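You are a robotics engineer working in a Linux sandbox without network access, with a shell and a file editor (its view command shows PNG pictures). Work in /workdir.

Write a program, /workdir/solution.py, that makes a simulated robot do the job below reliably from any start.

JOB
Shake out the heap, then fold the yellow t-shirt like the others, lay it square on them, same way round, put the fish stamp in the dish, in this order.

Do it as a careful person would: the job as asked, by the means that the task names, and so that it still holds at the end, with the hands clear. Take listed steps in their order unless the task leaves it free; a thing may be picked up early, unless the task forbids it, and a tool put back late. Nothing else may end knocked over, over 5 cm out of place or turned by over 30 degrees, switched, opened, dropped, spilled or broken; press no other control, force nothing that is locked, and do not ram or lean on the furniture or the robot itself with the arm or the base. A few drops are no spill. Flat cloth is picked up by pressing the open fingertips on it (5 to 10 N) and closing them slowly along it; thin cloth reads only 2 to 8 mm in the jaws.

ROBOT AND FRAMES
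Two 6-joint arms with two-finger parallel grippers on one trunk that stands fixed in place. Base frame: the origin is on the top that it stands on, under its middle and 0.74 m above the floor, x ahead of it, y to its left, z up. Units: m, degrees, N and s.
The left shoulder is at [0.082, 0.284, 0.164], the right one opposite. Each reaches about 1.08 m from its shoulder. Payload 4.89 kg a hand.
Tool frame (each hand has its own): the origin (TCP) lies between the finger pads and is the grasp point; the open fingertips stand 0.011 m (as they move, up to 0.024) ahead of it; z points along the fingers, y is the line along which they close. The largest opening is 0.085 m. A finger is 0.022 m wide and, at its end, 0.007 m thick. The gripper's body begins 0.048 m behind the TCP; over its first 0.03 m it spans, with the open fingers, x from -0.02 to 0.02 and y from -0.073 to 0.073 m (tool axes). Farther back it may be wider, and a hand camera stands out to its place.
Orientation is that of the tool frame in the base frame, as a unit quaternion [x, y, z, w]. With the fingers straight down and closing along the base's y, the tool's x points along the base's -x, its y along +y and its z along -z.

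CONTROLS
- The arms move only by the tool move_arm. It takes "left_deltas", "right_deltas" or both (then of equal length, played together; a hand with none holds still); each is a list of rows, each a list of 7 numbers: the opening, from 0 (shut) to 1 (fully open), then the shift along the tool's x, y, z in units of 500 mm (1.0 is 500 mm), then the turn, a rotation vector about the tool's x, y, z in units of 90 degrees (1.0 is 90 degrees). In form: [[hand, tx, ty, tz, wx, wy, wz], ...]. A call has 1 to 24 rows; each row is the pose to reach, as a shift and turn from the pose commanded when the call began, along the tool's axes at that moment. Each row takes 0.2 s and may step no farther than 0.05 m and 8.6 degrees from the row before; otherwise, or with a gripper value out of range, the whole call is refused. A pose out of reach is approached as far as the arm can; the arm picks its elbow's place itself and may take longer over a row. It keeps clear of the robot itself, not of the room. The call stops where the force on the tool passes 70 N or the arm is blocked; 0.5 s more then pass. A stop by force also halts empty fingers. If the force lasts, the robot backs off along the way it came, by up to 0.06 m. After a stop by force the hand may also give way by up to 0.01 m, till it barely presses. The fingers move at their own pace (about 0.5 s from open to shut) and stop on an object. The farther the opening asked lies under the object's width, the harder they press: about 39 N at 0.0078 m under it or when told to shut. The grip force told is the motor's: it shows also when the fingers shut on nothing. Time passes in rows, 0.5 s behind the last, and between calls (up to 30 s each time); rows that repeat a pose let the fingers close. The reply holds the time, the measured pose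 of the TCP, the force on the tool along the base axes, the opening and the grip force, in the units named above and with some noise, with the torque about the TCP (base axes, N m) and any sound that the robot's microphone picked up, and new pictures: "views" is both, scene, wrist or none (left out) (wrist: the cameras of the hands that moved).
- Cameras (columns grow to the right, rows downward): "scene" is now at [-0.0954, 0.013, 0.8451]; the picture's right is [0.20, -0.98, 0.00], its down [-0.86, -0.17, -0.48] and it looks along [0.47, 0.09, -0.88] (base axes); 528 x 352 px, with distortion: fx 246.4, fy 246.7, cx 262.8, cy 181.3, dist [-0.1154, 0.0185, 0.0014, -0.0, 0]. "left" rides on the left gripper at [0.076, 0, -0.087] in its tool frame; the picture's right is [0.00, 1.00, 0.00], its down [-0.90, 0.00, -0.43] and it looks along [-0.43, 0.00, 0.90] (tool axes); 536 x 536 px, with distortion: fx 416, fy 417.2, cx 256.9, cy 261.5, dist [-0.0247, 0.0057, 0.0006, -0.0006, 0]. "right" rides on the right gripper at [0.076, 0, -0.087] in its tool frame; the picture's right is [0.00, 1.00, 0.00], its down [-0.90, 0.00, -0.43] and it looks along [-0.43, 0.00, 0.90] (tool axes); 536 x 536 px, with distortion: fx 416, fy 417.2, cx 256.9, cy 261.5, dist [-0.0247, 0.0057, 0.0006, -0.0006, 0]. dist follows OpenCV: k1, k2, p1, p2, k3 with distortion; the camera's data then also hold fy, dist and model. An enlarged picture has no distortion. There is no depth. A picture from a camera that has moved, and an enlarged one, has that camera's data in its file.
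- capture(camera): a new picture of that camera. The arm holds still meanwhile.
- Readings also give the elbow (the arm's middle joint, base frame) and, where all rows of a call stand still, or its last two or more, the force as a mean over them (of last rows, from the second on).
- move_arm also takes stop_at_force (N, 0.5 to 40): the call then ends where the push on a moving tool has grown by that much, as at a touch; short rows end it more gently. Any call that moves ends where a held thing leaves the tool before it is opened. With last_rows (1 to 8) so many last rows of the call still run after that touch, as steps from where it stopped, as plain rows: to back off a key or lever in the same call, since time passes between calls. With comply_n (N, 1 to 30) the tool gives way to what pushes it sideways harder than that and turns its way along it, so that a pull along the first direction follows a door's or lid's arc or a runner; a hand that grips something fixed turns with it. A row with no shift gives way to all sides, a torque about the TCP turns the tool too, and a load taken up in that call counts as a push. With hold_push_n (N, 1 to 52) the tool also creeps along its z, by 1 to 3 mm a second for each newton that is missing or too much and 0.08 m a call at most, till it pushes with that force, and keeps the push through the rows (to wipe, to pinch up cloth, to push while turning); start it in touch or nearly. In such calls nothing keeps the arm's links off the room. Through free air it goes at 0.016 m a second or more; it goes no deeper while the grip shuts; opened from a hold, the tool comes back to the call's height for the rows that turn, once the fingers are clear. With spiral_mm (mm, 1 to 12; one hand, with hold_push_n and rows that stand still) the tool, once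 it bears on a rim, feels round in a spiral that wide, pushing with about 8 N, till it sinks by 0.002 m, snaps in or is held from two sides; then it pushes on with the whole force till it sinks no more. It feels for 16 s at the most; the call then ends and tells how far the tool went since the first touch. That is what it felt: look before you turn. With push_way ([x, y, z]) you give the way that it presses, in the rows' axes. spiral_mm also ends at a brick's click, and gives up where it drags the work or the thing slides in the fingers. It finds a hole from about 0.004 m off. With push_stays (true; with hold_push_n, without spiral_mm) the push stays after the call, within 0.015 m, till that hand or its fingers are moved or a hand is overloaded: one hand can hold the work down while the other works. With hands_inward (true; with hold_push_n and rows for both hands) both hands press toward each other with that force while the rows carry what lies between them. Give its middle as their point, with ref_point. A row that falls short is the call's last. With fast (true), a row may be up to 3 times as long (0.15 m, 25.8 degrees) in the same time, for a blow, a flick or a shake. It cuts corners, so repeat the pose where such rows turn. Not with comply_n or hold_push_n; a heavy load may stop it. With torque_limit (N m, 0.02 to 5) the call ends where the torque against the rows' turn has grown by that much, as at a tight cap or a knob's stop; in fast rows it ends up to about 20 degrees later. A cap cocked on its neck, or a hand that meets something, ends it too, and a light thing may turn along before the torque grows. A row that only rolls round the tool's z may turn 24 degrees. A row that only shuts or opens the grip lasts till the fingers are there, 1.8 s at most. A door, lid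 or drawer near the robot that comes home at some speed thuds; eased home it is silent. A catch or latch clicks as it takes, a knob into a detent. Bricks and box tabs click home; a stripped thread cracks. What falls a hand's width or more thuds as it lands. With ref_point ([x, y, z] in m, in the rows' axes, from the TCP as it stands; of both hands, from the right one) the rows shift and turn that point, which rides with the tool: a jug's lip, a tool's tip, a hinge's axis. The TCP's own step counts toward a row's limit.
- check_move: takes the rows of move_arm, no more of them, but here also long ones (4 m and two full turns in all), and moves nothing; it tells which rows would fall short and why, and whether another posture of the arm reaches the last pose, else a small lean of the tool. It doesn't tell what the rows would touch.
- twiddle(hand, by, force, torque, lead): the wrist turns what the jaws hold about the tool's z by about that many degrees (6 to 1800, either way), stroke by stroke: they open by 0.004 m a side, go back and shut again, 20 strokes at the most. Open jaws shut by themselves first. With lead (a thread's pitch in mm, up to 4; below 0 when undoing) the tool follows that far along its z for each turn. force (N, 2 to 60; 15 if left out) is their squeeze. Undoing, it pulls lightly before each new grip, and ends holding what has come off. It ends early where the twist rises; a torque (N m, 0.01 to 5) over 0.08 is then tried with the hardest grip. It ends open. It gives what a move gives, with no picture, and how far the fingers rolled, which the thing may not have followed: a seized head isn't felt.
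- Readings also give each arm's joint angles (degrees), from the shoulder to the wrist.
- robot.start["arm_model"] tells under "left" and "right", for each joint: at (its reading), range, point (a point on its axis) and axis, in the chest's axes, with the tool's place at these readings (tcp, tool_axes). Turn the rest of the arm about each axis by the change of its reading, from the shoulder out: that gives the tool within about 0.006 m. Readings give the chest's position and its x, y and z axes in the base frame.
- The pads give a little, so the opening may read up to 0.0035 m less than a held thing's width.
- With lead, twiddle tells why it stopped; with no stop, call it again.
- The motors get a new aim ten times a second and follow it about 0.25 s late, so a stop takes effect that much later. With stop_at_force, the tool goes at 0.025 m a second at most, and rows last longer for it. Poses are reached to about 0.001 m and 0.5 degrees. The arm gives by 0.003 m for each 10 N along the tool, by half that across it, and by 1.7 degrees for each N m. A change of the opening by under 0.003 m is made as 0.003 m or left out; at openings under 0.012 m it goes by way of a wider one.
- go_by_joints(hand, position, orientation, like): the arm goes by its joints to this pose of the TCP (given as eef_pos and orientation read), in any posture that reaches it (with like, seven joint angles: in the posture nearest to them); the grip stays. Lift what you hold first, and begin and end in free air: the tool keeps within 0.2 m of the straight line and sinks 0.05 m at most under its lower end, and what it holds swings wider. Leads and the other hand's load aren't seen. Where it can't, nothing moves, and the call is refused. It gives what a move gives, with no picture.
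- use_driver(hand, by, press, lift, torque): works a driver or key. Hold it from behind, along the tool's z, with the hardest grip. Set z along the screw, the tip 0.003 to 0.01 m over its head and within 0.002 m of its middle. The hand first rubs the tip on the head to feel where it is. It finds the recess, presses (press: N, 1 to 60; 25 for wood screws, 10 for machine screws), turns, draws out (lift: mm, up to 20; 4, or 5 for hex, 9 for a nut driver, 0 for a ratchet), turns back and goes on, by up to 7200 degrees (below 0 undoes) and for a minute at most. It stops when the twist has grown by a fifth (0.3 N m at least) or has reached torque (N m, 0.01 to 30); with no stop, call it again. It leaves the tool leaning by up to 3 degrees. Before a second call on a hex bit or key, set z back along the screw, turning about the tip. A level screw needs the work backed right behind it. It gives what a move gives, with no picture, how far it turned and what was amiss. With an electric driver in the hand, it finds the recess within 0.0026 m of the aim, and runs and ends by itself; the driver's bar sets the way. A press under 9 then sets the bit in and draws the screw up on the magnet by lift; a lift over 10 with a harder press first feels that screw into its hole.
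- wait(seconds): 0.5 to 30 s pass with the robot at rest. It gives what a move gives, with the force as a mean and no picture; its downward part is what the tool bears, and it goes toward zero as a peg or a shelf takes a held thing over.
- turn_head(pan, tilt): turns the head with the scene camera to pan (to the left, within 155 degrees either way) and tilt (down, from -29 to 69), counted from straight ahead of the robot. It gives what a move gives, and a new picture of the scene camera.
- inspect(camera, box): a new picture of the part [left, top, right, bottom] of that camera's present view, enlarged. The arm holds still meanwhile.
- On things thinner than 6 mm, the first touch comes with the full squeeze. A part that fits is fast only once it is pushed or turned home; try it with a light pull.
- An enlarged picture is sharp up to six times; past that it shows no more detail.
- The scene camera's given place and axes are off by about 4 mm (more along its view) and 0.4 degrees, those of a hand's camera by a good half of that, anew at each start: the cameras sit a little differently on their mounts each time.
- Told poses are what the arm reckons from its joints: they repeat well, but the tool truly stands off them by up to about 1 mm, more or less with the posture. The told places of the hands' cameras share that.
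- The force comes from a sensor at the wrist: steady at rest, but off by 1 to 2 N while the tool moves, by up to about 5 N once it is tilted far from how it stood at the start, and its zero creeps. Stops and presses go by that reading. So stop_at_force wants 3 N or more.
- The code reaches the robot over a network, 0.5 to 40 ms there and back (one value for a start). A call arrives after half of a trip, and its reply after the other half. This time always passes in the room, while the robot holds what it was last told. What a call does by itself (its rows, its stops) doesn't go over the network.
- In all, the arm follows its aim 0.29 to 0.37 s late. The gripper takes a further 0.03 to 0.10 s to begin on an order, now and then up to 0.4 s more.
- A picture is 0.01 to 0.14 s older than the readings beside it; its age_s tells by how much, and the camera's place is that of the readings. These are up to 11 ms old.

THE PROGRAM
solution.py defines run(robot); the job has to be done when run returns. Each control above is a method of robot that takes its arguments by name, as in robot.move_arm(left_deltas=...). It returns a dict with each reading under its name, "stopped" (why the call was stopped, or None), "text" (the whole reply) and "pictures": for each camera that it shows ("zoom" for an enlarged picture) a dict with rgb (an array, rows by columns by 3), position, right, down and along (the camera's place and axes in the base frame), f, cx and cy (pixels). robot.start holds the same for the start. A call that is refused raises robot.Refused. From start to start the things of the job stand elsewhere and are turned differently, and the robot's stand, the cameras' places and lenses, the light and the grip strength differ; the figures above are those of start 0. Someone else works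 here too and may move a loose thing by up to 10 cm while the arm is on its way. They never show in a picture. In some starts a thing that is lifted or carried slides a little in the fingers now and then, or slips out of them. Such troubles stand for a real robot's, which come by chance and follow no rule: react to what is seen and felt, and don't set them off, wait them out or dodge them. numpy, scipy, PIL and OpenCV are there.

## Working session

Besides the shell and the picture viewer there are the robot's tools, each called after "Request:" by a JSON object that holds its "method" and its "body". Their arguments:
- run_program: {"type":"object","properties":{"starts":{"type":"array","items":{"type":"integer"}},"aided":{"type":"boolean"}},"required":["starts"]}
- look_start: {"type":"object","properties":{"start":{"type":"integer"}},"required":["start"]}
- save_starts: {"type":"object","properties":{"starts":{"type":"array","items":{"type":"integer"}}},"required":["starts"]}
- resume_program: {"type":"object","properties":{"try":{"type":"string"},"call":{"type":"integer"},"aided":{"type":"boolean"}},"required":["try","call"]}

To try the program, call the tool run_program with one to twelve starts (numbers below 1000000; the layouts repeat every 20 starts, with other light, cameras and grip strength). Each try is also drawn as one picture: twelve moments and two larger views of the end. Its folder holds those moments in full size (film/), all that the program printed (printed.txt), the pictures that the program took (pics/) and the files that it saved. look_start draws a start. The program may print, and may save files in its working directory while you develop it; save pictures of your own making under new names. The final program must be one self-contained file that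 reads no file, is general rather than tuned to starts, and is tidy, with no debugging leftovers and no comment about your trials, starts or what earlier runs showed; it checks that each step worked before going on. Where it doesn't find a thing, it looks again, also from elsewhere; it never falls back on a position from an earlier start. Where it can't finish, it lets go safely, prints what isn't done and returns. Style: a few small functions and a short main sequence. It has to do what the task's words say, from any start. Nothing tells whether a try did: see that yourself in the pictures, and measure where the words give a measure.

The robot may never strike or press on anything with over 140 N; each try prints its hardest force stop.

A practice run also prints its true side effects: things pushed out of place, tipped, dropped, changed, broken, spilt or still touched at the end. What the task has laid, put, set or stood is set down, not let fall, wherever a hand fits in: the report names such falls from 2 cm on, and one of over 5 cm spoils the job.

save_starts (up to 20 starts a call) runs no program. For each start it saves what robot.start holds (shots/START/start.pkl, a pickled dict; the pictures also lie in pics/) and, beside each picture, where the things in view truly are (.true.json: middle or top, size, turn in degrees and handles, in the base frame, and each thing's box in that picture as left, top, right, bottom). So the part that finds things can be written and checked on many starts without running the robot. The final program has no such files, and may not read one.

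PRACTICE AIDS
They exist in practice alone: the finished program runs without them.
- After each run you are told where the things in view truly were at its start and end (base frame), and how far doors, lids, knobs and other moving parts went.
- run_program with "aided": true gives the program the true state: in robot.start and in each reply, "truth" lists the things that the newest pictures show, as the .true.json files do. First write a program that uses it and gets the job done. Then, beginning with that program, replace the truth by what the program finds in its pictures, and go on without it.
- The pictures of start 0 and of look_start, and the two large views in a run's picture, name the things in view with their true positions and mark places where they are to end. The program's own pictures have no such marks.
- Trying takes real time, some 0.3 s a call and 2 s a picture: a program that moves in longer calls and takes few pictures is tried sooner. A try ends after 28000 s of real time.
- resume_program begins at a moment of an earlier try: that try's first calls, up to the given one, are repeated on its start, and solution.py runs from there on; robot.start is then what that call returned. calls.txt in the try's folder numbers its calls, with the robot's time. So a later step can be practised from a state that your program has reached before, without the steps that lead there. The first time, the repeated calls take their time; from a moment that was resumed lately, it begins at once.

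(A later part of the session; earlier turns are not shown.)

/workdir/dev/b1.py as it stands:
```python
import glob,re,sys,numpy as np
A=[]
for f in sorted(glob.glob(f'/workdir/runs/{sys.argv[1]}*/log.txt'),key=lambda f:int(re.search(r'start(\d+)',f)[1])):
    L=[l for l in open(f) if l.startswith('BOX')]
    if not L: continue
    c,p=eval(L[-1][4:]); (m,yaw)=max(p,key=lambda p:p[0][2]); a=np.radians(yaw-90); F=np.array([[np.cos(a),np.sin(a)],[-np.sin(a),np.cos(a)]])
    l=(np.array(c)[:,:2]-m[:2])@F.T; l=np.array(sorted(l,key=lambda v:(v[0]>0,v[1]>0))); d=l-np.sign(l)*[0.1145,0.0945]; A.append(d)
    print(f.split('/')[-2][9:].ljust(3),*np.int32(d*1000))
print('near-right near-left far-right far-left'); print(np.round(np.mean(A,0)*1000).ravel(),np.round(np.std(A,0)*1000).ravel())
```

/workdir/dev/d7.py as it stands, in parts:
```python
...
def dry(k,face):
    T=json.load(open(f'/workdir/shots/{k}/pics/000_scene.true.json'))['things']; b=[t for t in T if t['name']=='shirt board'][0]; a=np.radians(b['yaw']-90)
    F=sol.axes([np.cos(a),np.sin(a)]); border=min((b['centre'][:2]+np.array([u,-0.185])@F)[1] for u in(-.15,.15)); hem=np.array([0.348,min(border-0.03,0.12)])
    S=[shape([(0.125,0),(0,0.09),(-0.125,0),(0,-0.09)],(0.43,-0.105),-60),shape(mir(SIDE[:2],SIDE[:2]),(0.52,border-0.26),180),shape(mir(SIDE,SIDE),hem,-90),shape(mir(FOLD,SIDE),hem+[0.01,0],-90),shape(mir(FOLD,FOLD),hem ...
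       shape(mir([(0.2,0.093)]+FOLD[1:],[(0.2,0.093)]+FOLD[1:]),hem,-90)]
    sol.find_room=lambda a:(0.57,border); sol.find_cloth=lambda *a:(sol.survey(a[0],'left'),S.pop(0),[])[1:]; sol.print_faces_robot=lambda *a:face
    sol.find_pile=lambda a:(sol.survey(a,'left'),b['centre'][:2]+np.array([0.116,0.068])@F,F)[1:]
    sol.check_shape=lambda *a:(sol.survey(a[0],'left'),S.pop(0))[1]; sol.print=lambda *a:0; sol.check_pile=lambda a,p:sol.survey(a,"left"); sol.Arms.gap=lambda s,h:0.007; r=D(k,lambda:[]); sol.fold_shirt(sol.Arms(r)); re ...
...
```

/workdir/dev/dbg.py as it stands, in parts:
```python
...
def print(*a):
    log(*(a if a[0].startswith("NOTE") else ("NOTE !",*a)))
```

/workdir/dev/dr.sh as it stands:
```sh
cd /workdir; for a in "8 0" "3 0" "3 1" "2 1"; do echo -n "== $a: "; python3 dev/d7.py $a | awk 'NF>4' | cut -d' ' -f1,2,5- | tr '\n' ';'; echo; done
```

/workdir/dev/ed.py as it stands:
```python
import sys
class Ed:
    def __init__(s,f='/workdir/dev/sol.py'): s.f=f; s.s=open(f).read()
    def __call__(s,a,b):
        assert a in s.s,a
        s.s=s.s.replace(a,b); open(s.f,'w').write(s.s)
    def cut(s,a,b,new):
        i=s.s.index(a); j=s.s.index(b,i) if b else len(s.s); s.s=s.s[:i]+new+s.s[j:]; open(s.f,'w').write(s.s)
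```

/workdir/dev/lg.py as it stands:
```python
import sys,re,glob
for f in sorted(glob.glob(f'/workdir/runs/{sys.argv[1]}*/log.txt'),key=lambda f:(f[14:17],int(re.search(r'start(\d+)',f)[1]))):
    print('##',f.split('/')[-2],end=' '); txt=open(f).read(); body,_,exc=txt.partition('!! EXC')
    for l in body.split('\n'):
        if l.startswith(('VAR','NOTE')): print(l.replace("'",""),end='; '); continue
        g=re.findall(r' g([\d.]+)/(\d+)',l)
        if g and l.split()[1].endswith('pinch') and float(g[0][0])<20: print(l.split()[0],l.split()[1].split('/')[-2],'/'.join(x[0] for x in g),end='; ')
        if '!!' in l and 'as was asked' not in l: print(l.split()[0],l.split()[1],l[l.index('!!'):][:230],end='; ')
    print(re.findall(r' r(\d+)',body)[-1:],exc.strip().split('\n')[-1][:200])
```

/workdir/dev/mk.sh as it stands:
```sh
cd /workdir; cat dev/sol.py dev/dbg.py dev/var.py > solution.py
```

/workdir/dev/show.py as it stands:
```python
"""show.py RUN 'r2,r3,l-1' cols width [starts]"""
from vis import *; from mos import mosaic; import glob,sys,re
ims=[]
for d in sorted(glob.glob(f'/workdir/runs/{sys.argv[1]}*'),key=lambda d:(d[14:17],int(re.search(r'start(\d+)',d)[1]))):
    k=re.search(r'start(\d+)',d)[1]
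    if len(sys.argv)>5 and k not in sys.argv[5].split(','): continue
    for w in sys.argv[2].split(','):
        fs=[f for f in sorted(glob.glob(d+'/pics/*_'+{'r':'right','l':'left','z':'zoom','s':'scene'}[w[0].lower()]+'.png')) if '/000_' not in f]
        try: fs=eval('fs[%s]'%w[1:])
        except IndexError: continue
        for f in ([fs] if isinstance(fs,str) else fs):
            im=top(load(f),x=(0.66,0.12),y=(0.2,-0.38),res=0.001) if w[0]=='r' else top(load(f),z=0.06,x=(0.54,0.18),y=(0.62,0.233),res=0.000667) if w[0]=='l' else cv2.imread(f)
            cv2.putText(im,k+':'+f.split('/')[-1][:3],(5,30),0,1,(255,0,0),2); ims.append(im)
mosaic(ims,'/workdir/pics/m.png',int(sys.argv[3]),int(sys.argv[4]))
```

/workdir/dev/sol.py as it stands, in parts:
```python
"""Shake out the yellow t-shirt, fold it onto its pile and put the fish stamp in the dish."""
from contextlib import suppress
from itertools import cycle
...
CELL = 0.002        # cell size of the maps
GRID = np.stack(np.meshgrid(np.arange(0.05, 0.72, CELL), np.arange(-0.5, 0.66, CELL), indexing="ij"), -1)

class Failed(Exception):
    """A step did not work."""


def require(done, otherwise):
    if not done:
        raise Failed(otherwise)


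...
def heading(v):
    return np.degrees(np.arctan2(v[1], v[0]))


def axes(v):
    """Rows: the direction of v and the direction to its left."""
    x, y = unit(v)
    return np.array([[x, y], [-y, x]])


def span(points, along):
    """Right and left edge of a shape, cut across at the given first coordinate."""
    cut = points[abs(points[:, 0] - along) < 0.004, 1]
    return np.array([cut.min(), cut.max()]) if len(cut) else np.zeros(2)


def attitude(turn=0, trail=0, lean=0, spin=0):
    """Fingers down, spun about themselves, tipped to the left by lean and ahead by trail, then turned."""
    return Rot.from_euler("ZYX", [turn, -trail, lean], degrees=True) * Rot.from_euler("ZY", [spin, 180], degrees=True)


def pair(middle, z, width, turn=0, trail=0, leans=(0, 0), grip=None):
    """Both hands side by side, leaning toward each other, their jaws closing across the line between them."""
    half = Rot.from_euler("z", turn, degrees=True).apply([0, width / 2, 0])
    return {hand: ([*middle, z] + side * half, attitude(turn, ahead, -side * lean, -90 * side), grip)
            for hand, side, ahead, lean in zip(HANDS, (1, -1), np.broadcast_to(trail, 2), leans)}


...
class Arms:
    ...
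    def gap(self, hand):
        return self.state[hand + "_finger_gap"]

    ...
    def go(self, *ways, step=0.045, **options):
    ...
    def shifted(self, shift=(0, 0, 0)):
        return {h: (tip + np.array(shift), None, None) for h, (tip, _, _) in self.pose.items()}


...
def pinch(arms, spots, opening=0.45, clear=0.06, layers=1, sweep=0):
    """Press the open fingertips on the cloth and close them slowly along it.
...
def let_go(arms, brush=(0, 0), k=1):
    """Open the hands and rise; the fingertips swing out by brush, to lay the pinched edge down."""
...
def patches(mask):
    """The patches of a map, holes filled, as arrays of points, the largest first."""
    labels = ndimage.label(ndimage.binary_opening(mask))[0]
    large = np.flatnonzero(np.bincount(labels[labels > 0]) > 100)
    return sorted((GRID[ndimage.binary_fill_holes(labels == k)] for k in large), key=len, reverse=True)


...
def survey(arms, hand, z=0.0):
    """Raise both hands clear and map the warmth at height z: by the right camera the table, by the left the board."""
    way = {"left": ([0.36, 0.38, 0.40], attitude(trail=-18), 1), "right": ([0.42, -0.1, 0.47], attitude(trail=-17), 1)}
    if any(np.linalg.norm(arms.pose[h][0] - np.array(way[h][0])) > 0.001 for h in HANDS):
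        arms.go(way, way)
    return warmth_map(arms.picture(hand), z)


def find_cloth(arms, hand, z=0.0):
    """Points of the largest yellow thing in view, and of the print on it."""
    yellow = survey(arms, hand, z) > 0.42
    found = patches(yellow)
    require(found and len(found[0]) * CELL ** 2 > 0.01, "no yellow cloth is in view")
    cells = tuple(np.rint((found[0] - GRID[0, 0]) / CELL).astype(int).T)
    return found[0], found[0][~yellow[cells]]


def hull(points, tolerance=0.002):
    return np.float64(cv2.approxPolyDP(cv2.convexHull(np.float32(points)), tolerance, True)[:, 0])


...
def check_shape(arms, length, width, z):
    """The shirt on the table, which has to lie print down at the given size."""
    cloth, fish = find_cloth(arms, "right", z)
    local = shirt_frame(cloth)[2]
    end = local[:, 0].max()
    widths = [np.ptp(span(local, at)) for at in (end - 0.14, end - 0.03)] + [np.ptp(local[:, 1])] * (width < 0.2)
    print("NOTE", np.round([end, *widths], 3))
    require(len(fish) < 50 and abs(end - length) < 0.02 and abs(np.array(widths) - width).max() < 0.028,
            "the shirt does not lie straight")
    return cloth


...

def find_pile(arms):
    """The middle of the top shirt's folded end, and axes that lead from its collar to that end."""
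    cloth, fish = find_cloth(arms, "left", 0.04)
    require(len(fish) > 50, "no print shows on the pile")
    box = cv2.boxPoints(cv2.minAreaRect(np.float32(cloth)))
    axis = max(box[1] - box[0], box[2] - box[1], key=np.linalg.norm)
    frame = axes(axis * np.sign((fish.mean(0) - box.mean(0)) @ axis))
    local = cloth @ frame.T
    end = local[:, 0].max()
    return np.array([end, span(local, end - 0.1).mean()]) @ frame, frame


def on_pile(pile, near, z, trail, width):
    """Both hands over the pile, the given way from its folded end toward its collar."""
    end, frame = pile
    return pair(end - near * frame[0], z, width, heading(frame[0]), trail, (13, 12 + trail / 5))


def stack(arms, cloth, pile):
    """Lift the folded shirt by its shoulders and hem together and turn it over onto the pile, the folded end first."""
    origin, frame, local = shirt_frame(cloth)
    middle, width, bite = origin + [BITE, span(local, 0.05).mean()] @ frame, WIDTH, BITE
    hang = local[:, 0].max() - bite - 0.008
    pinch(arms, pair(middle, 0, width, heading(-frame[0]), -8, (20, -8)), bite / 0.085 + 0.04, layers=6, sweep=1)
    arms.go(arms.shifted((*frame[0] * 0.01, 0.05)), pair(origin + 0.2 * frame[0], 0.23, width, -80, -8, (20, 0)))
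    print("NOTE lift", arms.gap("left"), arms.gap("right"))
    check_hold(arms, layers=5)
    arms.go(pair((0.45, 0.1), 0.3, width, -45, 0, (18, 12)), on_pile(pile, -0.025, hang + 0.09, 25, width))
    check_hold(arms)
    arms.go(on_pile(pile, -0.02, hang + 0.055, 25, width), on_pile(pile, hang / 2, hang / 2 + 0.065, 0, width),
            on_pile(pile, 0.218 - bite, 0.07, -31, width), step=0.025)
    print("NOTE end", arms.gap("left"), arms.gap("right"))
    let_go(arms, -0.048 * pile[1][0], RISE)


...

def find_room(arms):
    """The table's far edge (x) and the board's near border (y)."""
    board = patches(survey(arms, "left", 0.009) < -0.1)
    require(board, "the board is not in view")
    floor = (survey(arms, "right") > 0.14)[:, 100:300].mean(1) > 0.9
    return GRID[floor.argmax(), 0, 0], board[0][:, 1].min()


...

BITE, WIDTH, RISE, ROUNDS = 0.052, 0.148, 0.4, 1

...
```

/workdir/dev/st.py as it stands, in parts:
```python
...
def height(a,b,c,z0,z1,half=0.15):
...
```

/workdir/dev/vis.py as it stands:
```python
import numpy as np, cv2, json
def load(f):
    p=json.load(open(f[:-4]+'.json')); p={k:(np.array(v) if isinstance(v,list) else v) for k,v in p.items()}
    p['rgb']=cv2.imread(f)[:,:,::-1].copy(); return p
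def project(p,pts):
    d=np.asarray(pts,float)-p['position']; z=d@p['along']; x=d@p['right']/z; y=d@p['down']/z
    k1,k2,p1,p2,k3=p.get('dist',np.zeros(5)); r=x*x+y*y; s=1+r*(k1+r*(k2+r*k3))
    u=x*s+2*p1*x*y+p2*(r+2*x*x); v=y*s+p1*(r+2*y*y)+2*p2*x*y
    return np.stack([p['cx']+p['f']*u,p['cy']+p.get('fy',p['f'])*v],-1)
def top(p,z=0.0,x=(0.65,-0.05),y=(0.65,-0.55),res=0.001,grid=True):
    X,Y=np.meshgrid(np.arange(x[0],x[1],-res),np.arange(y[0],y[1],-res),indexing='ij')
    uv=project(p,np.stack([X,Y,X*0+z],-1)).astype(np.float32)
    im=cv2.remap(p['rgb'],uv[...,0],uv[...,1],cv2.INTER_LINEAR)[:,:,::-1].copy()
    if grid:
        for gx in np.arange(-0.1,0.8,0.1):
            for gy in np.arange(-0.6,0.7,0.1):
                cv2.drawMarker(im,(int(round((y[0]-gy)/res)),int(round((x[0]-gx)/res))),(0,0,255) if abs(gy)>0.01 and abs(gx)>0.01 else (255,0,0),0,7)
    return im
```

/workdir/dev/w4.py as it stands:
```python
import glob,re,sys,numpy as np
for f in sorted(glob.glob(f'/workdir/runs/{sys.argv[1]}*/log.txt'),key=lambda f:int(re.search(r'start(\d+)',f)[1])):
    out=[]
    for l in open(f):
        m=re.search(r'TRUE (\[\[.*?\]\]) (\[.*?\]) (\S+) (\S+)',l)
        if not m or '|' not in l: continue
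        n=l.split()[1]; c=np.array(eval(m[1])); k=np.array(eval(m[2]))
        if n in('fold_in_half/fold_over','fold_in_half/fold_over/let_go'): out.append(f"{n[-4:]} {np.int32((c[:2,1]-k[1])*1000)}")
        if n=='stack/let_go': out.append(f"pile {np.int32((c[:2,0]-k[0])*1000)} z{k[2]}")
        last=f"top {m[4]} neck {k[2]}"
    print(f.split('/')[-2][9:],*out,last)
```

View /workdir/pics/m.png

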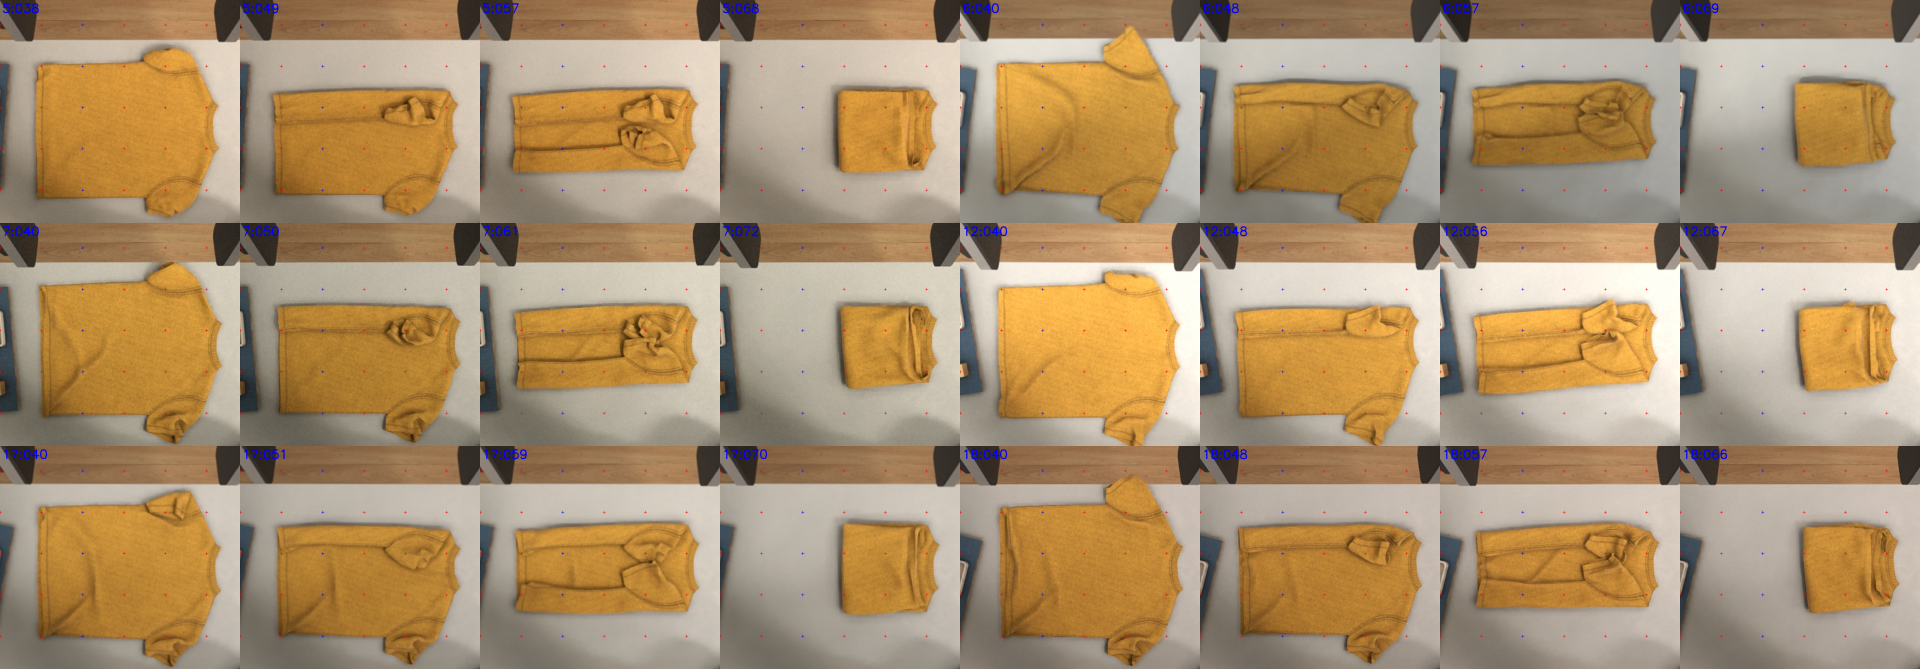

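```bash
cd /workdir/dev; python3 - <<'E'
from ed import *
rep=Ed()
rep.cut("def find_cloth","def hull",'''def find_cloth(arms, hand, z=0.0):
    """Points of the largest yellow thing in view, and the middles of the fishes printed on it."""
    yellow = survey(arms, hand, z) > 0.42
    found = patches(yellow)
    require(found and len(found[0]) * CELL ** 2 > 0.01, "no yellow cloth is in view")
    inside = np.zeros_like(yellow)
    inside[tuple(np.rint((found[0] - GRID[0, 0]) / CELL).astype(int).T)] = True
    return found[0], [fish.mean(0) for fish in patches(inside & ~yellow)]


''')
rep("""    cloth, fish = find_cloth(arms, "right", z)""","""    cloth, fishes = find_cloth(arms, "right", z)""")
rep("require(len(fish) < 50 and","require(not fishes and")
rep.cut("def find_pile","def stack",'''def find_pile(arms):
    """Of the top shirt: the middle of its folded end, axes from its collar to there, and the fish next to the collar."""
    cloth, fishes = find_cloth(arms, "left", 0.04)
    require(fishes, "no print shows on the pile")
    box = cv2.boxPoints(cv2.minAreaRect(np.float32(cloth)))
    axis = max(box[1] - box[0], box[2] - box[1], key=np.linalg.norm)
    frame = axes(axis * np.sign((np.mean(fishes, axis=0) - box.mean(0)) @ axis))
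    local = cloth @ frame.T
    end = local[:, 0].max()
    return Pile([end, span(local, end - 0.1).mean()] @ frame, frame, min(fishes, key=frame[0].dot))


def on_pile(pile, near, z, trail, width):
    """Both hands over the pile, the given way from its folded end toward its collar."""
    return pair(pile.end - near * pile.frame[0], z, width, heading(pile.frame[0]), trail, (13, 12 + trail / 5))


''')
rep.cut("    arms.go(on_pile(pile, -0.02, hang","def find_room",'''    arms.go(on_pile(pile, -0.025, hang + 0.055, 25, width), on_pile(pile, hang / 2 - 0.012, hang / 2 + 0.065, 0, width),
            on_pile(pile, 0.197 - bite, 0.07, -33, width), step=0.025)
    print("NOTE end", arms.gap("left"), arms.gap("right"))
    let_go(arms, -0.048 * pile.frame[0], RISE)


def stroke(arms, pile, *points):
    """Run the open left fingers along points given as: way from the pile's folded end, way to its left, height."""
    points = [(*points[0][:2], 0.115), *points, points[-1], (*points[-1][:2], 0.115)]
    arms.go(*[{"left": ([*(pile.end + [-near, side] @ pile.frame), z], attitude(heading(pile.frame[0]), -20), 0.75)}
              for near, side, z in points])


def smooth(arms, pile):
    """Stroke collar and shoulders out, draw the top half back until its print lies like the pile's, and pat it flat."""
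    stroke(arms, pile, (0.135, 0, 0.085), (0.175, 0, 0.076), (0.215, 0, 0.072))
    for side in (-1, 1):
        stroke(arms, pile, (0.135, side * 0.03, 0.074), (0.175, side * 0.038, 0.069), (0.21, side * 0.045, 0.066))
    for _ in range(2):
        fishes = find_cloth(arms, "left", 0.07)[1]
        ahead, left = pile.frame @ (min(fishes, key=pile.frame[0].dot, default=pile.fish) - pile.fish)
        print("NOTE pull", np.int32(np.array([ahead, left]) * 1000))
        if not 0.008 < ahead < 0.05:
            break
        stroke(arms, pile, *[(AT - ahead, left / 2, z) for z in (0.075, PRESS, PRESS)], *[(AT, 0, PRESS)] * 2)
    for near in (0.12, 0.085, 0.05, 0.018):
        stroke(arms, pile, (near, 0, 0.072), (near, 0, 0.066))


def check_pile(arms, pile):
    """The shirt has to lie print up within the pile's edges; if it does not, it is taken up again."""
    cloth, fishes = find_cloth(arms, "left", 0.064)
    local = (cloth - pile.end) @ pile.frame.T
    off = np.array([local.min(0), local.max(0)]) - [[-0.229, -0.095], [0, 0.095]]
    print("NOTE off", np.int32(off.ravel() * 1000))
    if abs(off).max() > 0.025 or not fishes:
        pinch(arms, on_pile(pile, 0.16, 0.053, -20, 0.15), 0.5)
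        arms.go(arms.shifted((0.1, 0, 0.2)))
        raise Failed("the shirt does not lie square on the pile")


''')
rep("from contextlib","from collections import namedtuple\nfrom contextlib")
rep("\n\nclass Failed",'''\nPile = namedtuple("Pile", "end frame fish")\n\n\nclass Failed''')
rep("BITE, WIDTH, RISE, ROUNDS = 0.052, 0.148, 0.4, 1","BITE, WIDTH, RISE, AT, PRESS, ROUNDS = 0.053, 0.148, 0.5, 0.165, 0.057, 1")
E
cat > var.py <<'E'
def vary(v):
    return {"PRESS":[0.057,0.062][v%2],"AT":[0.165,0.185][v//2%2],"put_stamp":lambda a:0}
E
python3 - <<'E'
from ed import *
rep=Ed('/workdir/dev/d7.py')
rep("""sol.find_pile=lambda a:(sol.survey(a,'left'),b['centre'][:2]+np.array([0.116,0.068])@F,F)[1:]""","""sol.find_pile=lambda a:(sol.survey(a,'left'),sol.Pile(b['centre'][:2]+np.array([0.116,0.068])@F,F,np.zeros(2)))[1]""")
rep("S.pop(0),[])[1:]","S.pop(0) if S else 0,[0.02*F[0]])[1:]")
E
sh dr.sh | tr ';' '\n' | grep -vE 'j6|wall' | tr '\n' ';'; sh mk.sh
```

```text
45 pinch arms 0.032@22;49 stack arms 0.034@4;51 stack reach 0.029@11;52 let_go reach 0.010@7;53 survey reach 0.029@0;;46 pinch reach 0.034@22 arms 0.030@22;50 stack arms 0.029@4;;47 pinch reach 0.034@22 arms 0.030@22;51 stack arms 0.029@4;;46 pinch arms 0.032@22;50 stack arms 0.034@4;53 let_go reach 0.021@7;;
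```

```bash
cd /workdir/dev; sed -i 's/0.197 - bite, 0.07, -33/0.197 - bite, 0.07, -29/' sol.py; (sh dr.sh; for k in 5 9 12 15; do python3 d7.py $k 0 | awk 'NF>4' | cut -d' ' -f1,2,5- | tr '\n' ';'; done) | tr ';' '\n' | grep -vE 'j6|wall' | tr '\n' ';'; sh mk.sh
```

```text
45 pinch arms 0.032@22;49 stack arms 0.034@4;52 let_go reach 0.022@7;;46 pinch reach 0.034@22 arms 0.030@22;50 stack arms 0.029@4;;47 pinch reach 0.034@22 arms 0.030@22;51 stack arms 0.029@4;;46 pinch arms 0.032@22;50 stack arms 0.034@4;53 let_go reach 0.034@7;;45 pinch arms 0.032@22;49 stack arms 0.034@4;45 pinch arms 0.032@22;49 stack arms 0.034@4;46 pinch reach 0.034@22 arms 0.030@22;50 stack arms 0.029@4;53 let_go reach 0.021@7;45 pinch arms 0.032@22;49 stack arms 0.034@4;52 let_go reach 0.019@7;
```

Request:
{"method": "run_program", "body": {"starts": [0,1,2,4,5,7,8,10,11,12,13,15], "aided": true}}

```text
start 0: the program ran to its end; ended at 187 s after 72 calls; force stops 0; side effects: none; picture: runs/028_start0/film.png
truly, at the start (base frame, m): yellow t-shirt middle [0.433, -0.096, 0.032], its own corners (two of the hem, then the upper outer ends) [[0.354, -0.1, 0.001], [0.426, -0.091, 0.001], [0.482, -0.194, 0.001], [0.378, -0.019, 0.001]], the middle of its top edge [0.517, -0.118, 0.005], 21% lying open; fish stamp middle [0.276, 0.21, 0.023], turned 90.0 degrees; dish top [0.416, 0.21, 0.013], turned 90.0 degrees; folded yellow t-shirt middle [0.371, 0.415, 0.04], turned 91.0 degrees; folded yellow t-shirt middle [0.361, 0.411, 0.019], turned 89.0 degrees; dish middle [0.416, 0.21, 0.017], turned 90.0 degrees; shirt board middle [0.366, 0.345, 0.005], turned 90.0 degrees
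truly, at the end (base frame, m): yellow t-shirt middle [0.393, 0.413, 0.063], its own corners (two of the hem, then the upper outer ends) [[0.296, 0.377, 0.061], [0.296, 0.444, 0.061], [0.391, 0.437, 0.065], [0.388, 0.427, 0.058]], the middle of its top edge [0.287, 0.411, 0.056], 28% lying open; fish stamp middle [0.276, 0.21, 0.023], turned 90.0 degrees; dish top [0.416, 0.21, 0.013], turned 90.0 degrees; folded yellow t-shirt middle [0.371, 0.415, 0.04], turned 91.0 degrees; folded yellow t-shirt middle [0.361, 0.411, 0.019], turned 89.0 degrees; shirt board middle [0.366, 0.345, 0.005], turned 90.0 degrees; dish middle [0.416, 0.21, 0.017], turned 90.0 degrees

start 1: the program ran to its end; ended at 209 s after 79 calls; force stops 0; side effects: none; picture: runs/028_start1/film.png
truly, at the start (base frame, m): yellow t-shirt middle [0.433, -0.096, 0.032], its own corners (two of the hem, then the upper outer ends) [[0.354, -0.1, 0.001], [0.426, -0.091, 0.001], [0.482, -0.194, 0.001], [0.378, -0.019, 0.001]], the middle of its top edge [0.517, -0.118, 0.005], 21% lying open; fish stamp middle [0.272, 0.213, 0.023], turned 94.0 degrees; dish top [0.412, 0.222, 0.013], turned 94.0 degrees; dish middle [0.412, 0.222, 0.017], turned 94.0 degrees; folded yellow t-shirt middle [0.353, 0.423, 0.04], turned 95.0 degrees; shirt board middle [0.353, 0.354, 0.005], turned 94.0 degrees; folded yellow t-shirt middle [0.341, 0.416, 0.019], turned 93.0 degrees
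truly, at the end (base frame, m): yellow t-shirt middle [0.379, 0.432, 0.062], its own corners (two of the hem, then the upper outer ends) [[0.29, 0.385, 0.061], [0.288, 0.457, 0.061], [0.375, 0.479, 0.061], [0.366, 0.442, 0.064]], the middle of its top edge [0.27, 0.428, 0.053], 29% lying open; fish stamp middle [0.272, 0.213, 0.023], turned 94.0 degrees; dish top [0.412, 0.222, 0.013], turned 94.0 degrees; folded yellow t-shirt middle [0.353, 0.423, 0.04], turned 95.0 degrees; folded yellow t-shirt middle [0.341, 0.416, 0.019], turned 93.0 degrees; shirt board middle [0.353, 0.354, 0.005], turned 94.0 degrees; dish middle [0.412, 0.222, 0.017], turned 94.0 degrees

start 2: the program ran to its end; ended at 191 s after 75 calls; force stops 0; side effects: none; picture: runs/028_start2/film.png
truly, at the start (base frame, m): yellow t-shirt middle [0.427, -0.114, 0.032], its own corners (two of the hem, then the upper outer ends) [[0.506, -0.11, 0.001], [0.434, -0.119, 0.001], [0.378, -0.016, 0.001], [0.482, -0.191, 0.001]], the middle of its top edge [0.343, -0.092, 0.005], 20% lying open; fish stamp middle [0.265, 0.221, 0.023], turned 96.0 degrees; dish top [0.404, 0.235, 0.013], turned 96.0 degrees; dish middle [0.404, 0.235, 0.017], turned 96.0 degrees; shirt board middle [0.341, 0.364, 0.005], turned 96.0 degrees
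truly, at the end (base frame, m): yellow t-shirt middle [0.364, 0.44, 0.062], its own corners (two of the hem, then the upper outer ends) [[0.284, 0.398, 0.059], [0.261, 0.471, 0.058], [0.335, 0.456, 0.069], [0.362, 0.46, 0.062]], the middle of its top edge [0.256, 0.434, 0.053], 29% lying open; fish stamp middle [0.265, 0.221, 0.023], turned 96.0 degrees; dish top [0.404, 0.235, 0.013], turned 96.0 degrees; folded yellow t-shirt middle [0.339, 0.434, 0.04], turned 97.0 degrees; folded yellow t-shirt middle [0.327, 0.425, 0.019], turned 94.0 degrees; shirt board middle [0.341, 0.364, 0.005], turned 96.0 degrees; dish middle [0.404, 0.235, 0.017], turned 96.0 degrees

start 4: the program ran to its end; ended at 182 s after 71 calls; force stops 0; side effects: none; picture: runs/028_start4/film.png
truly, at the start (base frame, m): yellow t-shirt middle [0.433, -0.096, 0.032], its own corners (two of the hem, then the upper outer ends) [[0.354, -0.1, 0.001], [0.426, -0.091, 0.001], [0.482, -0.194, 0.001], [0.378, -0.019, 0.001]], the middle of its top edge [0.517, -0.118, 0.005], 21% lying open; fish stamp middle [0.25, 0.221, 0.023], turned 88.0 degrees; dish top [0.39, 0.215, 0.013], turned 88.0 degrees; folded yellow t-shirt middle [0.353, 0.422, 0.04], turned 89.0 degrees; folded yellow t-shirt middle [0.343, 0.42, 0.019], turned 86.0 degrees; shirt board middle [0.345, 0.352, 0.005], turned 88.0 degrees; dish middle [0.39, 0.215, 0.017], turned 88.0 degrees
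truly, at the end (base frame, m): yellow t-shirt middle [0.373, 0.43, 0.064], its own corners (two of the hem, then the upper outer ends) [[0.283, 0.406, 0.061], [0.277, 0.456, 0.061], [0.389, 0.448, 0.072], [0.358, 0.464, 0.06]], the middle of its top edge [0.275, 0.432, 0.059], 25% lying open; fish stamp middle [0.25, 0.221, 0.023], turned 88.0 degrees; dish top [0.39, 0.215, 0.013], turned 88.0 degrees; folded yellow t-shirt middle [0.353, 0.422, 0.04], turned 89.0 degrees; folded yellow t-shirt middle [0.343, 0.42, 0.019], turned 86.0 degrees; shirt board middle [0.345, 0.352, 0.005], turned 88.0 degrees; dish middle [0.39, 0.215, 0.017], turned 88.0 degrees

start 5: the program ran to its end; ended at 198 s after 74 calls; force stops 0; side effects: none; picture: runs/028_start5/film.png
truly, at the start (base frame, m): yellow t-shirt middle [0.433, -0.096, 0.032], its own corners (two of the hem, then the upper outer ends) [[0.354, -0.1, 0.001], [0.426, -0.091, 0.001], [0.482, -0.194, 0.001], [0.378, -0.019, 0.001]], the middle of its top edge [0.517, -0.118, 0.005], 21% lying open; fish stamp middle [0.272, 0.241, 0.023], turned 86.0 degrees; dish top [0.412, 0.231, 0.013], turned 86.0 degrees; folded yellow t-shirt middle [0.381, 0.438, 0.04], turned 87.0 degrees; folded yellow t-shirt middle [0.371, 0.438, 0.019], turned 85.0 degrees; shirt board middle [0.371, 0.369, 0.005], turned 86.0 degrees; dish middle [0.412, 0.231, 0.017], turned 86.0 degrees
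truly, at the end (base frame, m): yellow t-shirt middle [0.407, 0.437, 0.063], its own corners (two of the hem, then the upper outer ends) [[0.311, 0.398, 0.062], [0.32, 0.46, 0.068], [0.39, 0.508, 0.061], [0.376, 0.453, 0.067]], the middle of its top edge [0.308, 0.459, 0.052], 27% lying open; fish stamp middle [0.272, 0.241, 0.023], turned 86.0 degrees; dish top [0.412, 0.231, 0.013], turned 86.0 degrees; folded yellow t-shirt middle [0.381, 0.438, 0.04], turned 87.0 degrees; folded yellow t-shirt middle [0.371, 0.438, 0.019], turned 85.0 degrees; shirt board middle [0.371, 0.369, 0.005], turned 86.0 degrees; dish middle [0.412, 0.231, 0.017], turned 86.0 degrees

start 7: the program ran to its end; ended at 207 s after 79 calls; force stops 0; side effects: none; picture: runs/028_start7/film.png
truly, at the start (base frame, m): yellow t-shirt middle [0.427, -0.114, 0.032], its own corners (two of the hem, then the upper outer ends) [[0.506, -0.11, 0.001], [0.434, -0.119, 0.001], [0.378, -0.016, 0.001], [0.482, -0.191, 0.001]], the middle of its top edge [0.343, -0.092, 0.005], 20% lying open; fish stamp middle [0.266, 0.211, 0.023], turned 95.0 degrees; dish top [0.405, 0.223, 0.013], turned 95.0 degrees; dish middle [0.405, 0.223, 0.017], turned 95.0 degrees; shirt board middle [0.344, 0.354, 0.005], turned 95.0 degrees
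truly, at the end (base frame, m): yellow t-shirt middle [0.366, 0.423, 0.062], its own corners (two of the hem, then the upper outer ends) [[0.283, 0.386, 0.062], [0.255, 0.448, 0.065], [0.314, 0.479, 0.064], [0.365, 0.429, 0.061]], the middle of its top edge [0.26, 0.424, 0.061], 28% lying open; fish stamp middle [0.266, 0.211, 0.023], turned 95.0 degrees; dish top [0.405, 0.223, 0.013], turned 95.0 degrees; folded yellow t-shirt middle [0.343, 0.424, 0.04], turned 96.0 degrees; folded yellow t-shirt middle [0.331, 0.415, 0.019], turned 94.0 degrees; shirt board middle [0.344, 0.354, 0.005], turned 95.0 degrees; dish middle [0.405, 0.223, 0.017], turned 95.0 degrees

start 8: the program ran to its end; ended at 182 s after 71 calls; force stops 0; side effects: none; picture: runs/028_start8/film.png
truly, at the start (base frame, m): yellow t-shirt middle [0.433, -0.096, 0.032], its own corners (two of the hem, then the upper outer ends) [[0.354, -0.1, 0.001], [0.426, -0.091, 0.001], [0.482, -0.194, 0.001], [0.378, -0.019, 0.001]], the middle of its top edge [0.517, -0.118, 0.005], 21% lying open; fish stamp middle [0.308, 0.229, 0.023], turned 89.0 degrees; dish top [0.448, 0.227, 0.013], turned 89.0 degrees; folded yellow t-shirt middle [0.406, 0.432, 0.04], turned 90.0 degrees; folded yellow t-shirt middle [0.396, 0.429, 0.019], turned 88.0 degrees; dish middle [0.448, 0.227, 0.017], turned 89.0 degrees; shirt board middle [0.4, 0.363, 0.005], turned 89.0 degrees
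truly, at the end (base frame, m): yellow t-shirt middle [0.427, 0.429, 0.062], its own corners (two of the hem, then the upper outer ends) [[0.339, 0.402, 0.064], [0.338, 0.457, 0.06], [0.422, 0.475, 0.065], [0.422, 0.462, 0.061]], the middle of its top edge [0.319, 0.441, 0.057], 28% lying open; fish stamp middle [0.308, 0.229, 0.023], turned 89.0 degrees; dish top [0.448, 0.227, 0.013], turned 89.0 degrees; folded yellow t-shirt middle [0.406, 0.432, 0.04], turned 90.0 degrees; folded yellow t-shirt middle [0.396, 0.429, 0.019], turned 88.0 degrees; shirt board middle [0.4, 0.363, 0.005], turned 89.0 degrees; dish middle [0.448, 0.227, 0.017], turned 89.0 degrees

start 10: the program ran to its end; ended at 198 s after 77 calls; force stops 0; side effects: none; picture: runs/028_start10/film.png
truly, at the start (base frame, m): yellow t-shirt middle [0.433, -0.096, 0.032], its own corners (two of the hem, then the upper outer ends) [[0.354, -0.1, 0.001], [0.426, -0.091, 0.001], [0.482, -0.194, 0.001], [0.378, -0.019, 0.001]], the middle of its top edge [0.517, -0.118, 0.005], 21% lying open; fish stamp middle [0.267, 0.206, 0.023], turned 91.0 degrees; dish top [0.407, 0.209, 0.013], turned 91.0 degrees; dish middle [0.407, 0.209, 0.017], turned 91.0 degrees; folded yellow t-shirt middle [0.358, 0.413, 0.04], turned 93.0 degrees; shirt board middle [0.354, 0.343, 0.005], turned 91.0 degrees; folded yellow t-shirt middle [0.347, 0.408, 0.019], turned 90.0 degrees
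truly, at the end (base frame, m): yellow t-shirt middle [0.378, 0.411, 0.062], its own corners (two of the hem, then the upper outer ends) [[0.287, 0.377, 0.06], [0.278, 0.444, 0.06], [0.377, 0.454, 0.061], [0.377, 0.429, 0.062]], the middle of its top edge [0.27, 0.406, 0.057], 29% lying open; fish stamp middle [0.267, 0.206, 0.023], turned 91.0 degrees; dish top [0.407, 0.209, 0.013], turned 91.0 degrees; folded yellow t-shirt middle [0.358, 0.413, 0.04], turned 93.0 degrees; folded yellow t-shirt middle [0.347, 0.408, 0.019], turned 90.0 degrees; shirt board middle [0.354, 0.343, 0.005], turned 91.0 degrees; dish middle [0.407, 0.209, 0.017], turned 91.0 degrees

start 11: the program ran to its end; ended at 193 s after 74 calls; force stops 0; side effects: none; picture: runs/028_start11/film.png
truly, at the start (base frame, m): yellow t-shirt middle [0.433, -0.096, 0.032], its own corners (two of the hem, then the upper outer ends) [[0.354, -0.1, 0.001], [0.426, -0.091, 0.001], [0.482, -0.194, 0.001], [0.378, -0.019, 0.001]], the middle of its top edge [0.517, -0.118, 0.005], 21% lying open; fish stamp middle [0.265, 0.202, 0.023], turned 93.0 degrees; dish top [0.405, 0.209, 0.013], turned 93.0 degrees; dish middle [0.405, 0.209, 0.017], turned 93.0 degrees; folded yellow t-shirt middle [0.35, 0.411, 0.04], turned 94.0 degrees; shirt board middle [0.348, 0.342, 0.005], turned 93.0 degrees; folded yellow t-shirt middle [0.338, 0.405, 0.019], turned 92.0 degrees
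truly, at the end (base frame, m): yellow t-shirt middle [0.377, 0.415, 0.062], its own corners (two of the hem, then the upper outer ends) [[0.286, 0.366, 0.061], [0.285, 0.434, 0.061], [0.367, 0.45, 0.068], [0.373, 0.431, 0.057]], the middle of its top edge [0.277, 0.417, 0.058], 27% lying open; fish stamp middle [0.265, 0.202, 0.023], turned 93.0 degrees; dish top [0.405, 0.209, 0.013], turned 93.0 degrees; folded yellow t-shirt middle [0.35, 0.411, 0.04], turned 94.0 degrees; folded yellow t-shirt middle [0.338, 0.405, 0.019], turned 92.0 degrees; shirt board middle [0.348, 0.342, 0.005], turned 93.0 degrees; dish middle [0.405, 0.209, 0.017], turned 93.0 degrees

start 12: the program ran to its end; ended at 190 s after 74 calls; force stops 0; side effects: none; picture: runs/028_start12/film.png
truly, at the start (base frame, m): yellow t-shirt middle [0.433, -0.096, 0.032], its own corners (two of the hem, then the upper outer ends) [[0.354, -0.1, 0.001], [0.426, -0.091, 0.001], [0.482, -0.194, 0.001], [0.378, -0.019, 0.001]], the middle of its top edge [0.517, -0.118, 0.005], 21% lying open; fish stamp middle [0.305, 0.204, 0.023], turned 100.0 degrees; dish top [0.443, 0.227, 0.013], turned 100.0 degrees; dish middle [0.443, 0.227, 0.017], turned 100.0 degrees; folded yellow t-shirt middle [0.364, 0.421, 0.04], turned 101.0 degrees; shirt board middle [0.371, 0.352, 0.005], turned 100.0 degrees; folded yellow t-shirt middle [0.354, 0.409, 0.019], turned 98.0 degrees
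truly, at the end (base frame, m): yellow t-shirt middle [0.391, 0.432, 0.062], its own corners (two of the hem, then the upper outer ends) [[0.302, 0.386, 0.061], [0.291, 0.451, 0.066], [0.36, 0.497, 0.063], [0.394, 0.453, 0.061]], the middle of its top edge [0.28, 0.416, 0.055], 27% lying open; fish stamp middle [0.305, 0.204, 0.023], turned 100.0 degrees; dish top [0.443, 0.227, 0.013], turned 100.0 degrees; folded yellow t-shirt middle [0.364, 0.421, 0.04], turned 101.0 degrees; folded yellow t-shirt middle [0.354, 0.409, 0.019], turned 98.0 degrees; shirt board middle [0.371, 0.352, 0.005], turned 100.0 degrees; dish middle [0.443, 0.227, 0.017], turned 100.0 degrees

start 13: the program ran to its end; ended at 185 s after 71 calls; force stops 0; side effects: none; picture: runs/028_start13/film.png
truly, at the start (base frame, m): yellow t-shirt middle [0.433, -0.096, 0.032], its own corners (two of the hem, then the upper outer ends) [[0.354, -0.1, 0.001], [0.426, -0.091, 0.001], [0.482, -0.194, 0.001], [0.378, -0.019, 0.001]], the middle of its top edge [0.517, -0.118, 0.005], 21% lying open; fish stamp middle [0.265, 0.221, 0.023], turned 87.0 degrees; dish top [0.404, 0.213, 0.013], turned 87.0 degrees; folded yellow t-shirt middle [0.372, 0.42, 0.04], turned 88.0 degrees; dish middle [0.404, 0.213, 0.017], turned 87.0 degrees; folded yellow t-shirt middle [0.362, 0.419, 0.019], turned 85.0 degrees; shirt board middle [0.363, 0.35, 0.005], turned 87.0 degrees
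truly, at the end (base frame, m): yellow t-shirt middle [0.393, 0.418, 0.064], its own corners (two of the hem, then the upper outer ends) [[0.305, 0.384, 0.064], [0.313, 0.443, 0.06], [0.394, 0.435, 0.063], [0.376, 0.38, 0.066]], the middle of its top edge [0.289, 0.431, 0.052], 27% lying open; fish stamp middle [0.265, 0.221, 0.023], turned 87.0 degrees; dish top [0.404, 0.213, 0.013], turned 87.0 degrees; folded yellow t-shirt middle [0.372, 0.42, 0.04], turned 88.0 degrees; folded yellow t-shirt middle [0.362, 0.419, 0.019], turned 85.0 degrees; shirt board middle [0.363, 0.35, 0.005], turned 87.0 degrees; dish middle [0.404, 0.213, 0.017], turned 87.0 degrees

start 15: the program ran to its end; ended at 205 s after 76 calls; force stops 0; side effects: none; picture: runs/028_start15/film.png
truly, at the start (base frame, m): yellow t-shirt middle [0.433, -0.096, 0.032], its own corners (two of the hem, then the upper outer ends) [[0.354, -0.1, 0.001], [0.426, -0.091, 0.001], [0.482, -0.194, 0.001], [0.378, -0.019, 0.001]], the middle of its top edge [0.517, -0.118, 0.005], 21% lying open; fish stamp middle [0.284, 0.228, 0.023], turned 96.0 degrees; dish top [0.423, 0.242, 0.013], turned 96.0 degrees; dish middle [0.423, 0.242, 0.017], turned 96.0 degrees; folded yellow t-shirt middle [0.357, 0.441, 0.04], turned 97.0 degrees; shirt board middle [0.36, 0.371, 0.005], turned 96.0 degrees; folded yellow t-shirt middle [0.346, 0.431, 0.019], turned 95.0 degrees
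truly, at the end (base frame, m): yellow t-shirt middle [0.376, 0.443, 0.064], its own corners (two of the hem, then the upper outer ends) [[0.289, 0.396, 0.061], [0.288, 0.479, 0.062], [0.379, 0.473, 0.069], [0.35, 0.434, 0.062]], the middle of its top edge [0.274, 0.436, 0.067], 27% lying open; fish stamp middle [0.284, 0.228, 0.023], turned 96.0 degrees; dish top [0.423, 0.242, 0.013], turned 96.0 degrees; folded yellow t-shirt middle [0.357, 0.441, 0.04], turned 97.0 degrees; folded yellow t-shirt middle [0.346, 0.431, 0.019], turned 95.0 degrees; shirt board middle [0.36, 0.371, 0.005], turned 96.0 degrees; dish middle [0.423, 0.242, 0.017], turned 96.0 degrees
```

```bash
cd /workdir; python3 dev/lg.py 028 | sed 's/ 6 spread.*fold_over \([0-9./]*\); NOTE/ \1/; s/NOTE //g' | cut -c1-420; python3 dev/w4.py 028; python3 dev/b1.py 028; python3 dev/show.py 028 'l2,l3,l-1' 9 215
```

```text
## 028_start0 VAR 0 {PRESS: 0.057, AT: 0.165}; 2.9/2.9 [0.224 0.194 0.192 0.195]; 52 stack 8.5/6.5; lift 0.0076 0.0056; end 0.0072 0.0052; pull [16 -2]; pull [ 7 -1]; off [10 -6 10  0]; ['1540'] 
## 028_start1 VAR 1 {PRESS: 0.062, AT: 0.165}; 3.2/3.7 [0.228 0.199 0.193 0.201]; 58 stack 9.2/7.1; lift 0.008 0.0064; end 0.008 0.0064; pull [14  4]; pull [13  5]; off [10 -1 13 11]; ['1701'] 
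## 028_start2 VAR 2 {PRESS: 0.057, AT: 0.185}; 2.9/3.5 [0.228 0.195 0.193 0.2  ]; 54 stack 8.8/7.2; lift 0.0077 0.0064; end 0.0067 0.0061; pull [17  0]; pull [9 2]; off [ 9 -2 13  9]; ['1514'] 
## 028_start4 VAR 4 {PRESS: 0.057, AT: 0.165}; 3.5/4.8 [0.221 0.188 0.186 0.19 ]; 50 stack 7.7/7.0; lift 0.007 0.0064; end 0.0067 0.0061; pull [22 11]; pull [9 9]; off [ 9  5  8 11]; ['1540'] 
## 028_start5 VAR 5 {PRESS: 0.062, AT: 0.165}; 4.1/1.5 [0.23  0.189 0.189 0.195]; 53 stack 7.6/6.9; lift 0.0071 0.006; end 0.0069 0.006; pull [12  2]; pull [8 1]; off [ 7 -4 13 -2]; ['1575'] 
## 028_start7 VAR 7 {PRESS: 0.062, AT: 0.185}; 3.5/3.5 [0.222 0.198 0.2   0.204]; 58 stack 8.8/9.1; lift 0.0072 0.0077; end 0.0072 0.0072; pull [17 -6]; pull [16 -6]; off [14 -9  8  5]; ['1692'] 
## 028_start8 VAR 8 {PRESS: 0.057, AT: 0.165}; 2.9/3.2 [0.223 0.188 0.19  0.194]; 51 stack 8.7/8.4; lift 0.0075 0.0075; end 0.0072 0.0072; pull [ 9 -9]; pull [ 7 -7]; off [ 6 -7 12  0]; ['1429'] 
## 028_start10 VAR 10 {PRESS: 0.057, AT: 0.185}; 4.0/3.6 [0.222 0.186 0.196 0.197]; 56 stack 9.4/8.6; lift 0.0079 0.0072; end 0.0076 0.0068; pull [11 -7]; pull [10 -6]; off [11 -2  8  0]; ['1632'] 
## 028_start11 VAR 11 {PRESS: 0.062, AT: 0.185}; 4.4/3.3 [0.225 0.186 0.19  0.192]; 53 stack 8.1/8.1; lift 0.0078 0.0063; end 0.007 0.0063; pull [21  2]; pull [20  2]; off [12  0 17  7]; ['1572'] 
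## 028_start12 VAR 12 {PRESS: 0.057, AT: 0.165}; 3.2/3.2 [0.22  0.183 0.187 0.189]; 53 stack 7.9/7.6; lift 0.0072 0.0068; end 0.0068 0.0047; pull [27  7]; pull [9 7]; off [ 7  2 13  6]; ['1515'] 
## 028_start13 VAR 13 {PRESS: 0.062, AT: 0.165}; 3.6/2.5 [0.23  0.188 0.188 0.19 ]; 51 stack 8.0/8.0; lift 0.0076 0.0076; end 0.0068 0.0072; pull [14 -5]; pull [ 7 -4]; off [10  2 13 -1]; ['1554'] 
## 028_start15 VAR 15 {PRESS: 0.062, AT: 0.185}; 4.0/3.6 [0.226 0.19  0.186 0.193]; 55 stack 7.6/7.6; lift 0.0072 0.0068; end 0.0068 0.0068; pull [10 -1]; pull [8 0]; off [ 7 -1  7  8]; ['1616'] 
0 over [32 29] pile [4 5] z0.057 top 0.084 neck 0.056
1 over [35 38] pile [18 17] z0.057 top 0.087 neck 0.053
2 over [47 61] pile [20 -2] z0.057 top 0.084 neck 0.053
4 over [32 24] pile [-5 -9] z0.059 top 0.086 neck 0.059
5 over [31 38] pile [-13   0] z0.076 top 0.082 neck 0.052
7 over [38 42] pile [21 -6] z0.062 top 0.084 neck 0.061
8 over [37 39] pile [20 17] z0.058 top 0.083 neck 0.057
10 over [34 42] pile [9 2] z0.058 top 0.082 neck 0.057
11 over [36 47] pile [7 5] z0.058 top 0.082 neck 0.058
12 over [31 32] pile [ 3 -8] z0.066 top 0.082 neck 0.055
13 over [45 45] pile [12 15] z0.058 top 0.085 neck 0.052
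15 over [35 36] pile [13 11] z0.066 top 0.084 neck 0.067
0   [35 -2] [33 -5] [0 0] [ 3 -5]
1   [48  0] [38  0] [5 2] [2 9]
2   [47  2] [35  1] [5 0] [6 0]
4   [36 10] [31 -2] [-17  17] [0 4]
5   [40  0] [31 -4] [ 8 -8] [ 11 -10]
7   [36 -6] [ 27 -10] [ -3 -14] [0 4]
8   [21  8] [38 -4] [ -5 -12] [  6 -14]
10  [31 -4] [34 -4] [ -1 -11] [ 0 -2]
11  [43  0] [34 -5] [13  4] [6 5]
12  [44  5] [ 37 -10] [9 1] [4 1]
13  [36  1] [28 -7] [-3  6] [ 1 -6]
15  [38  0] [30 -8] [-2  2] [-10   5]
near-right near-left far-right far-left
[38.  1. 33. -5.  1. -1.  3. -1.] [7. 5. 3. 4. 8. 9. 5. 7.]
```

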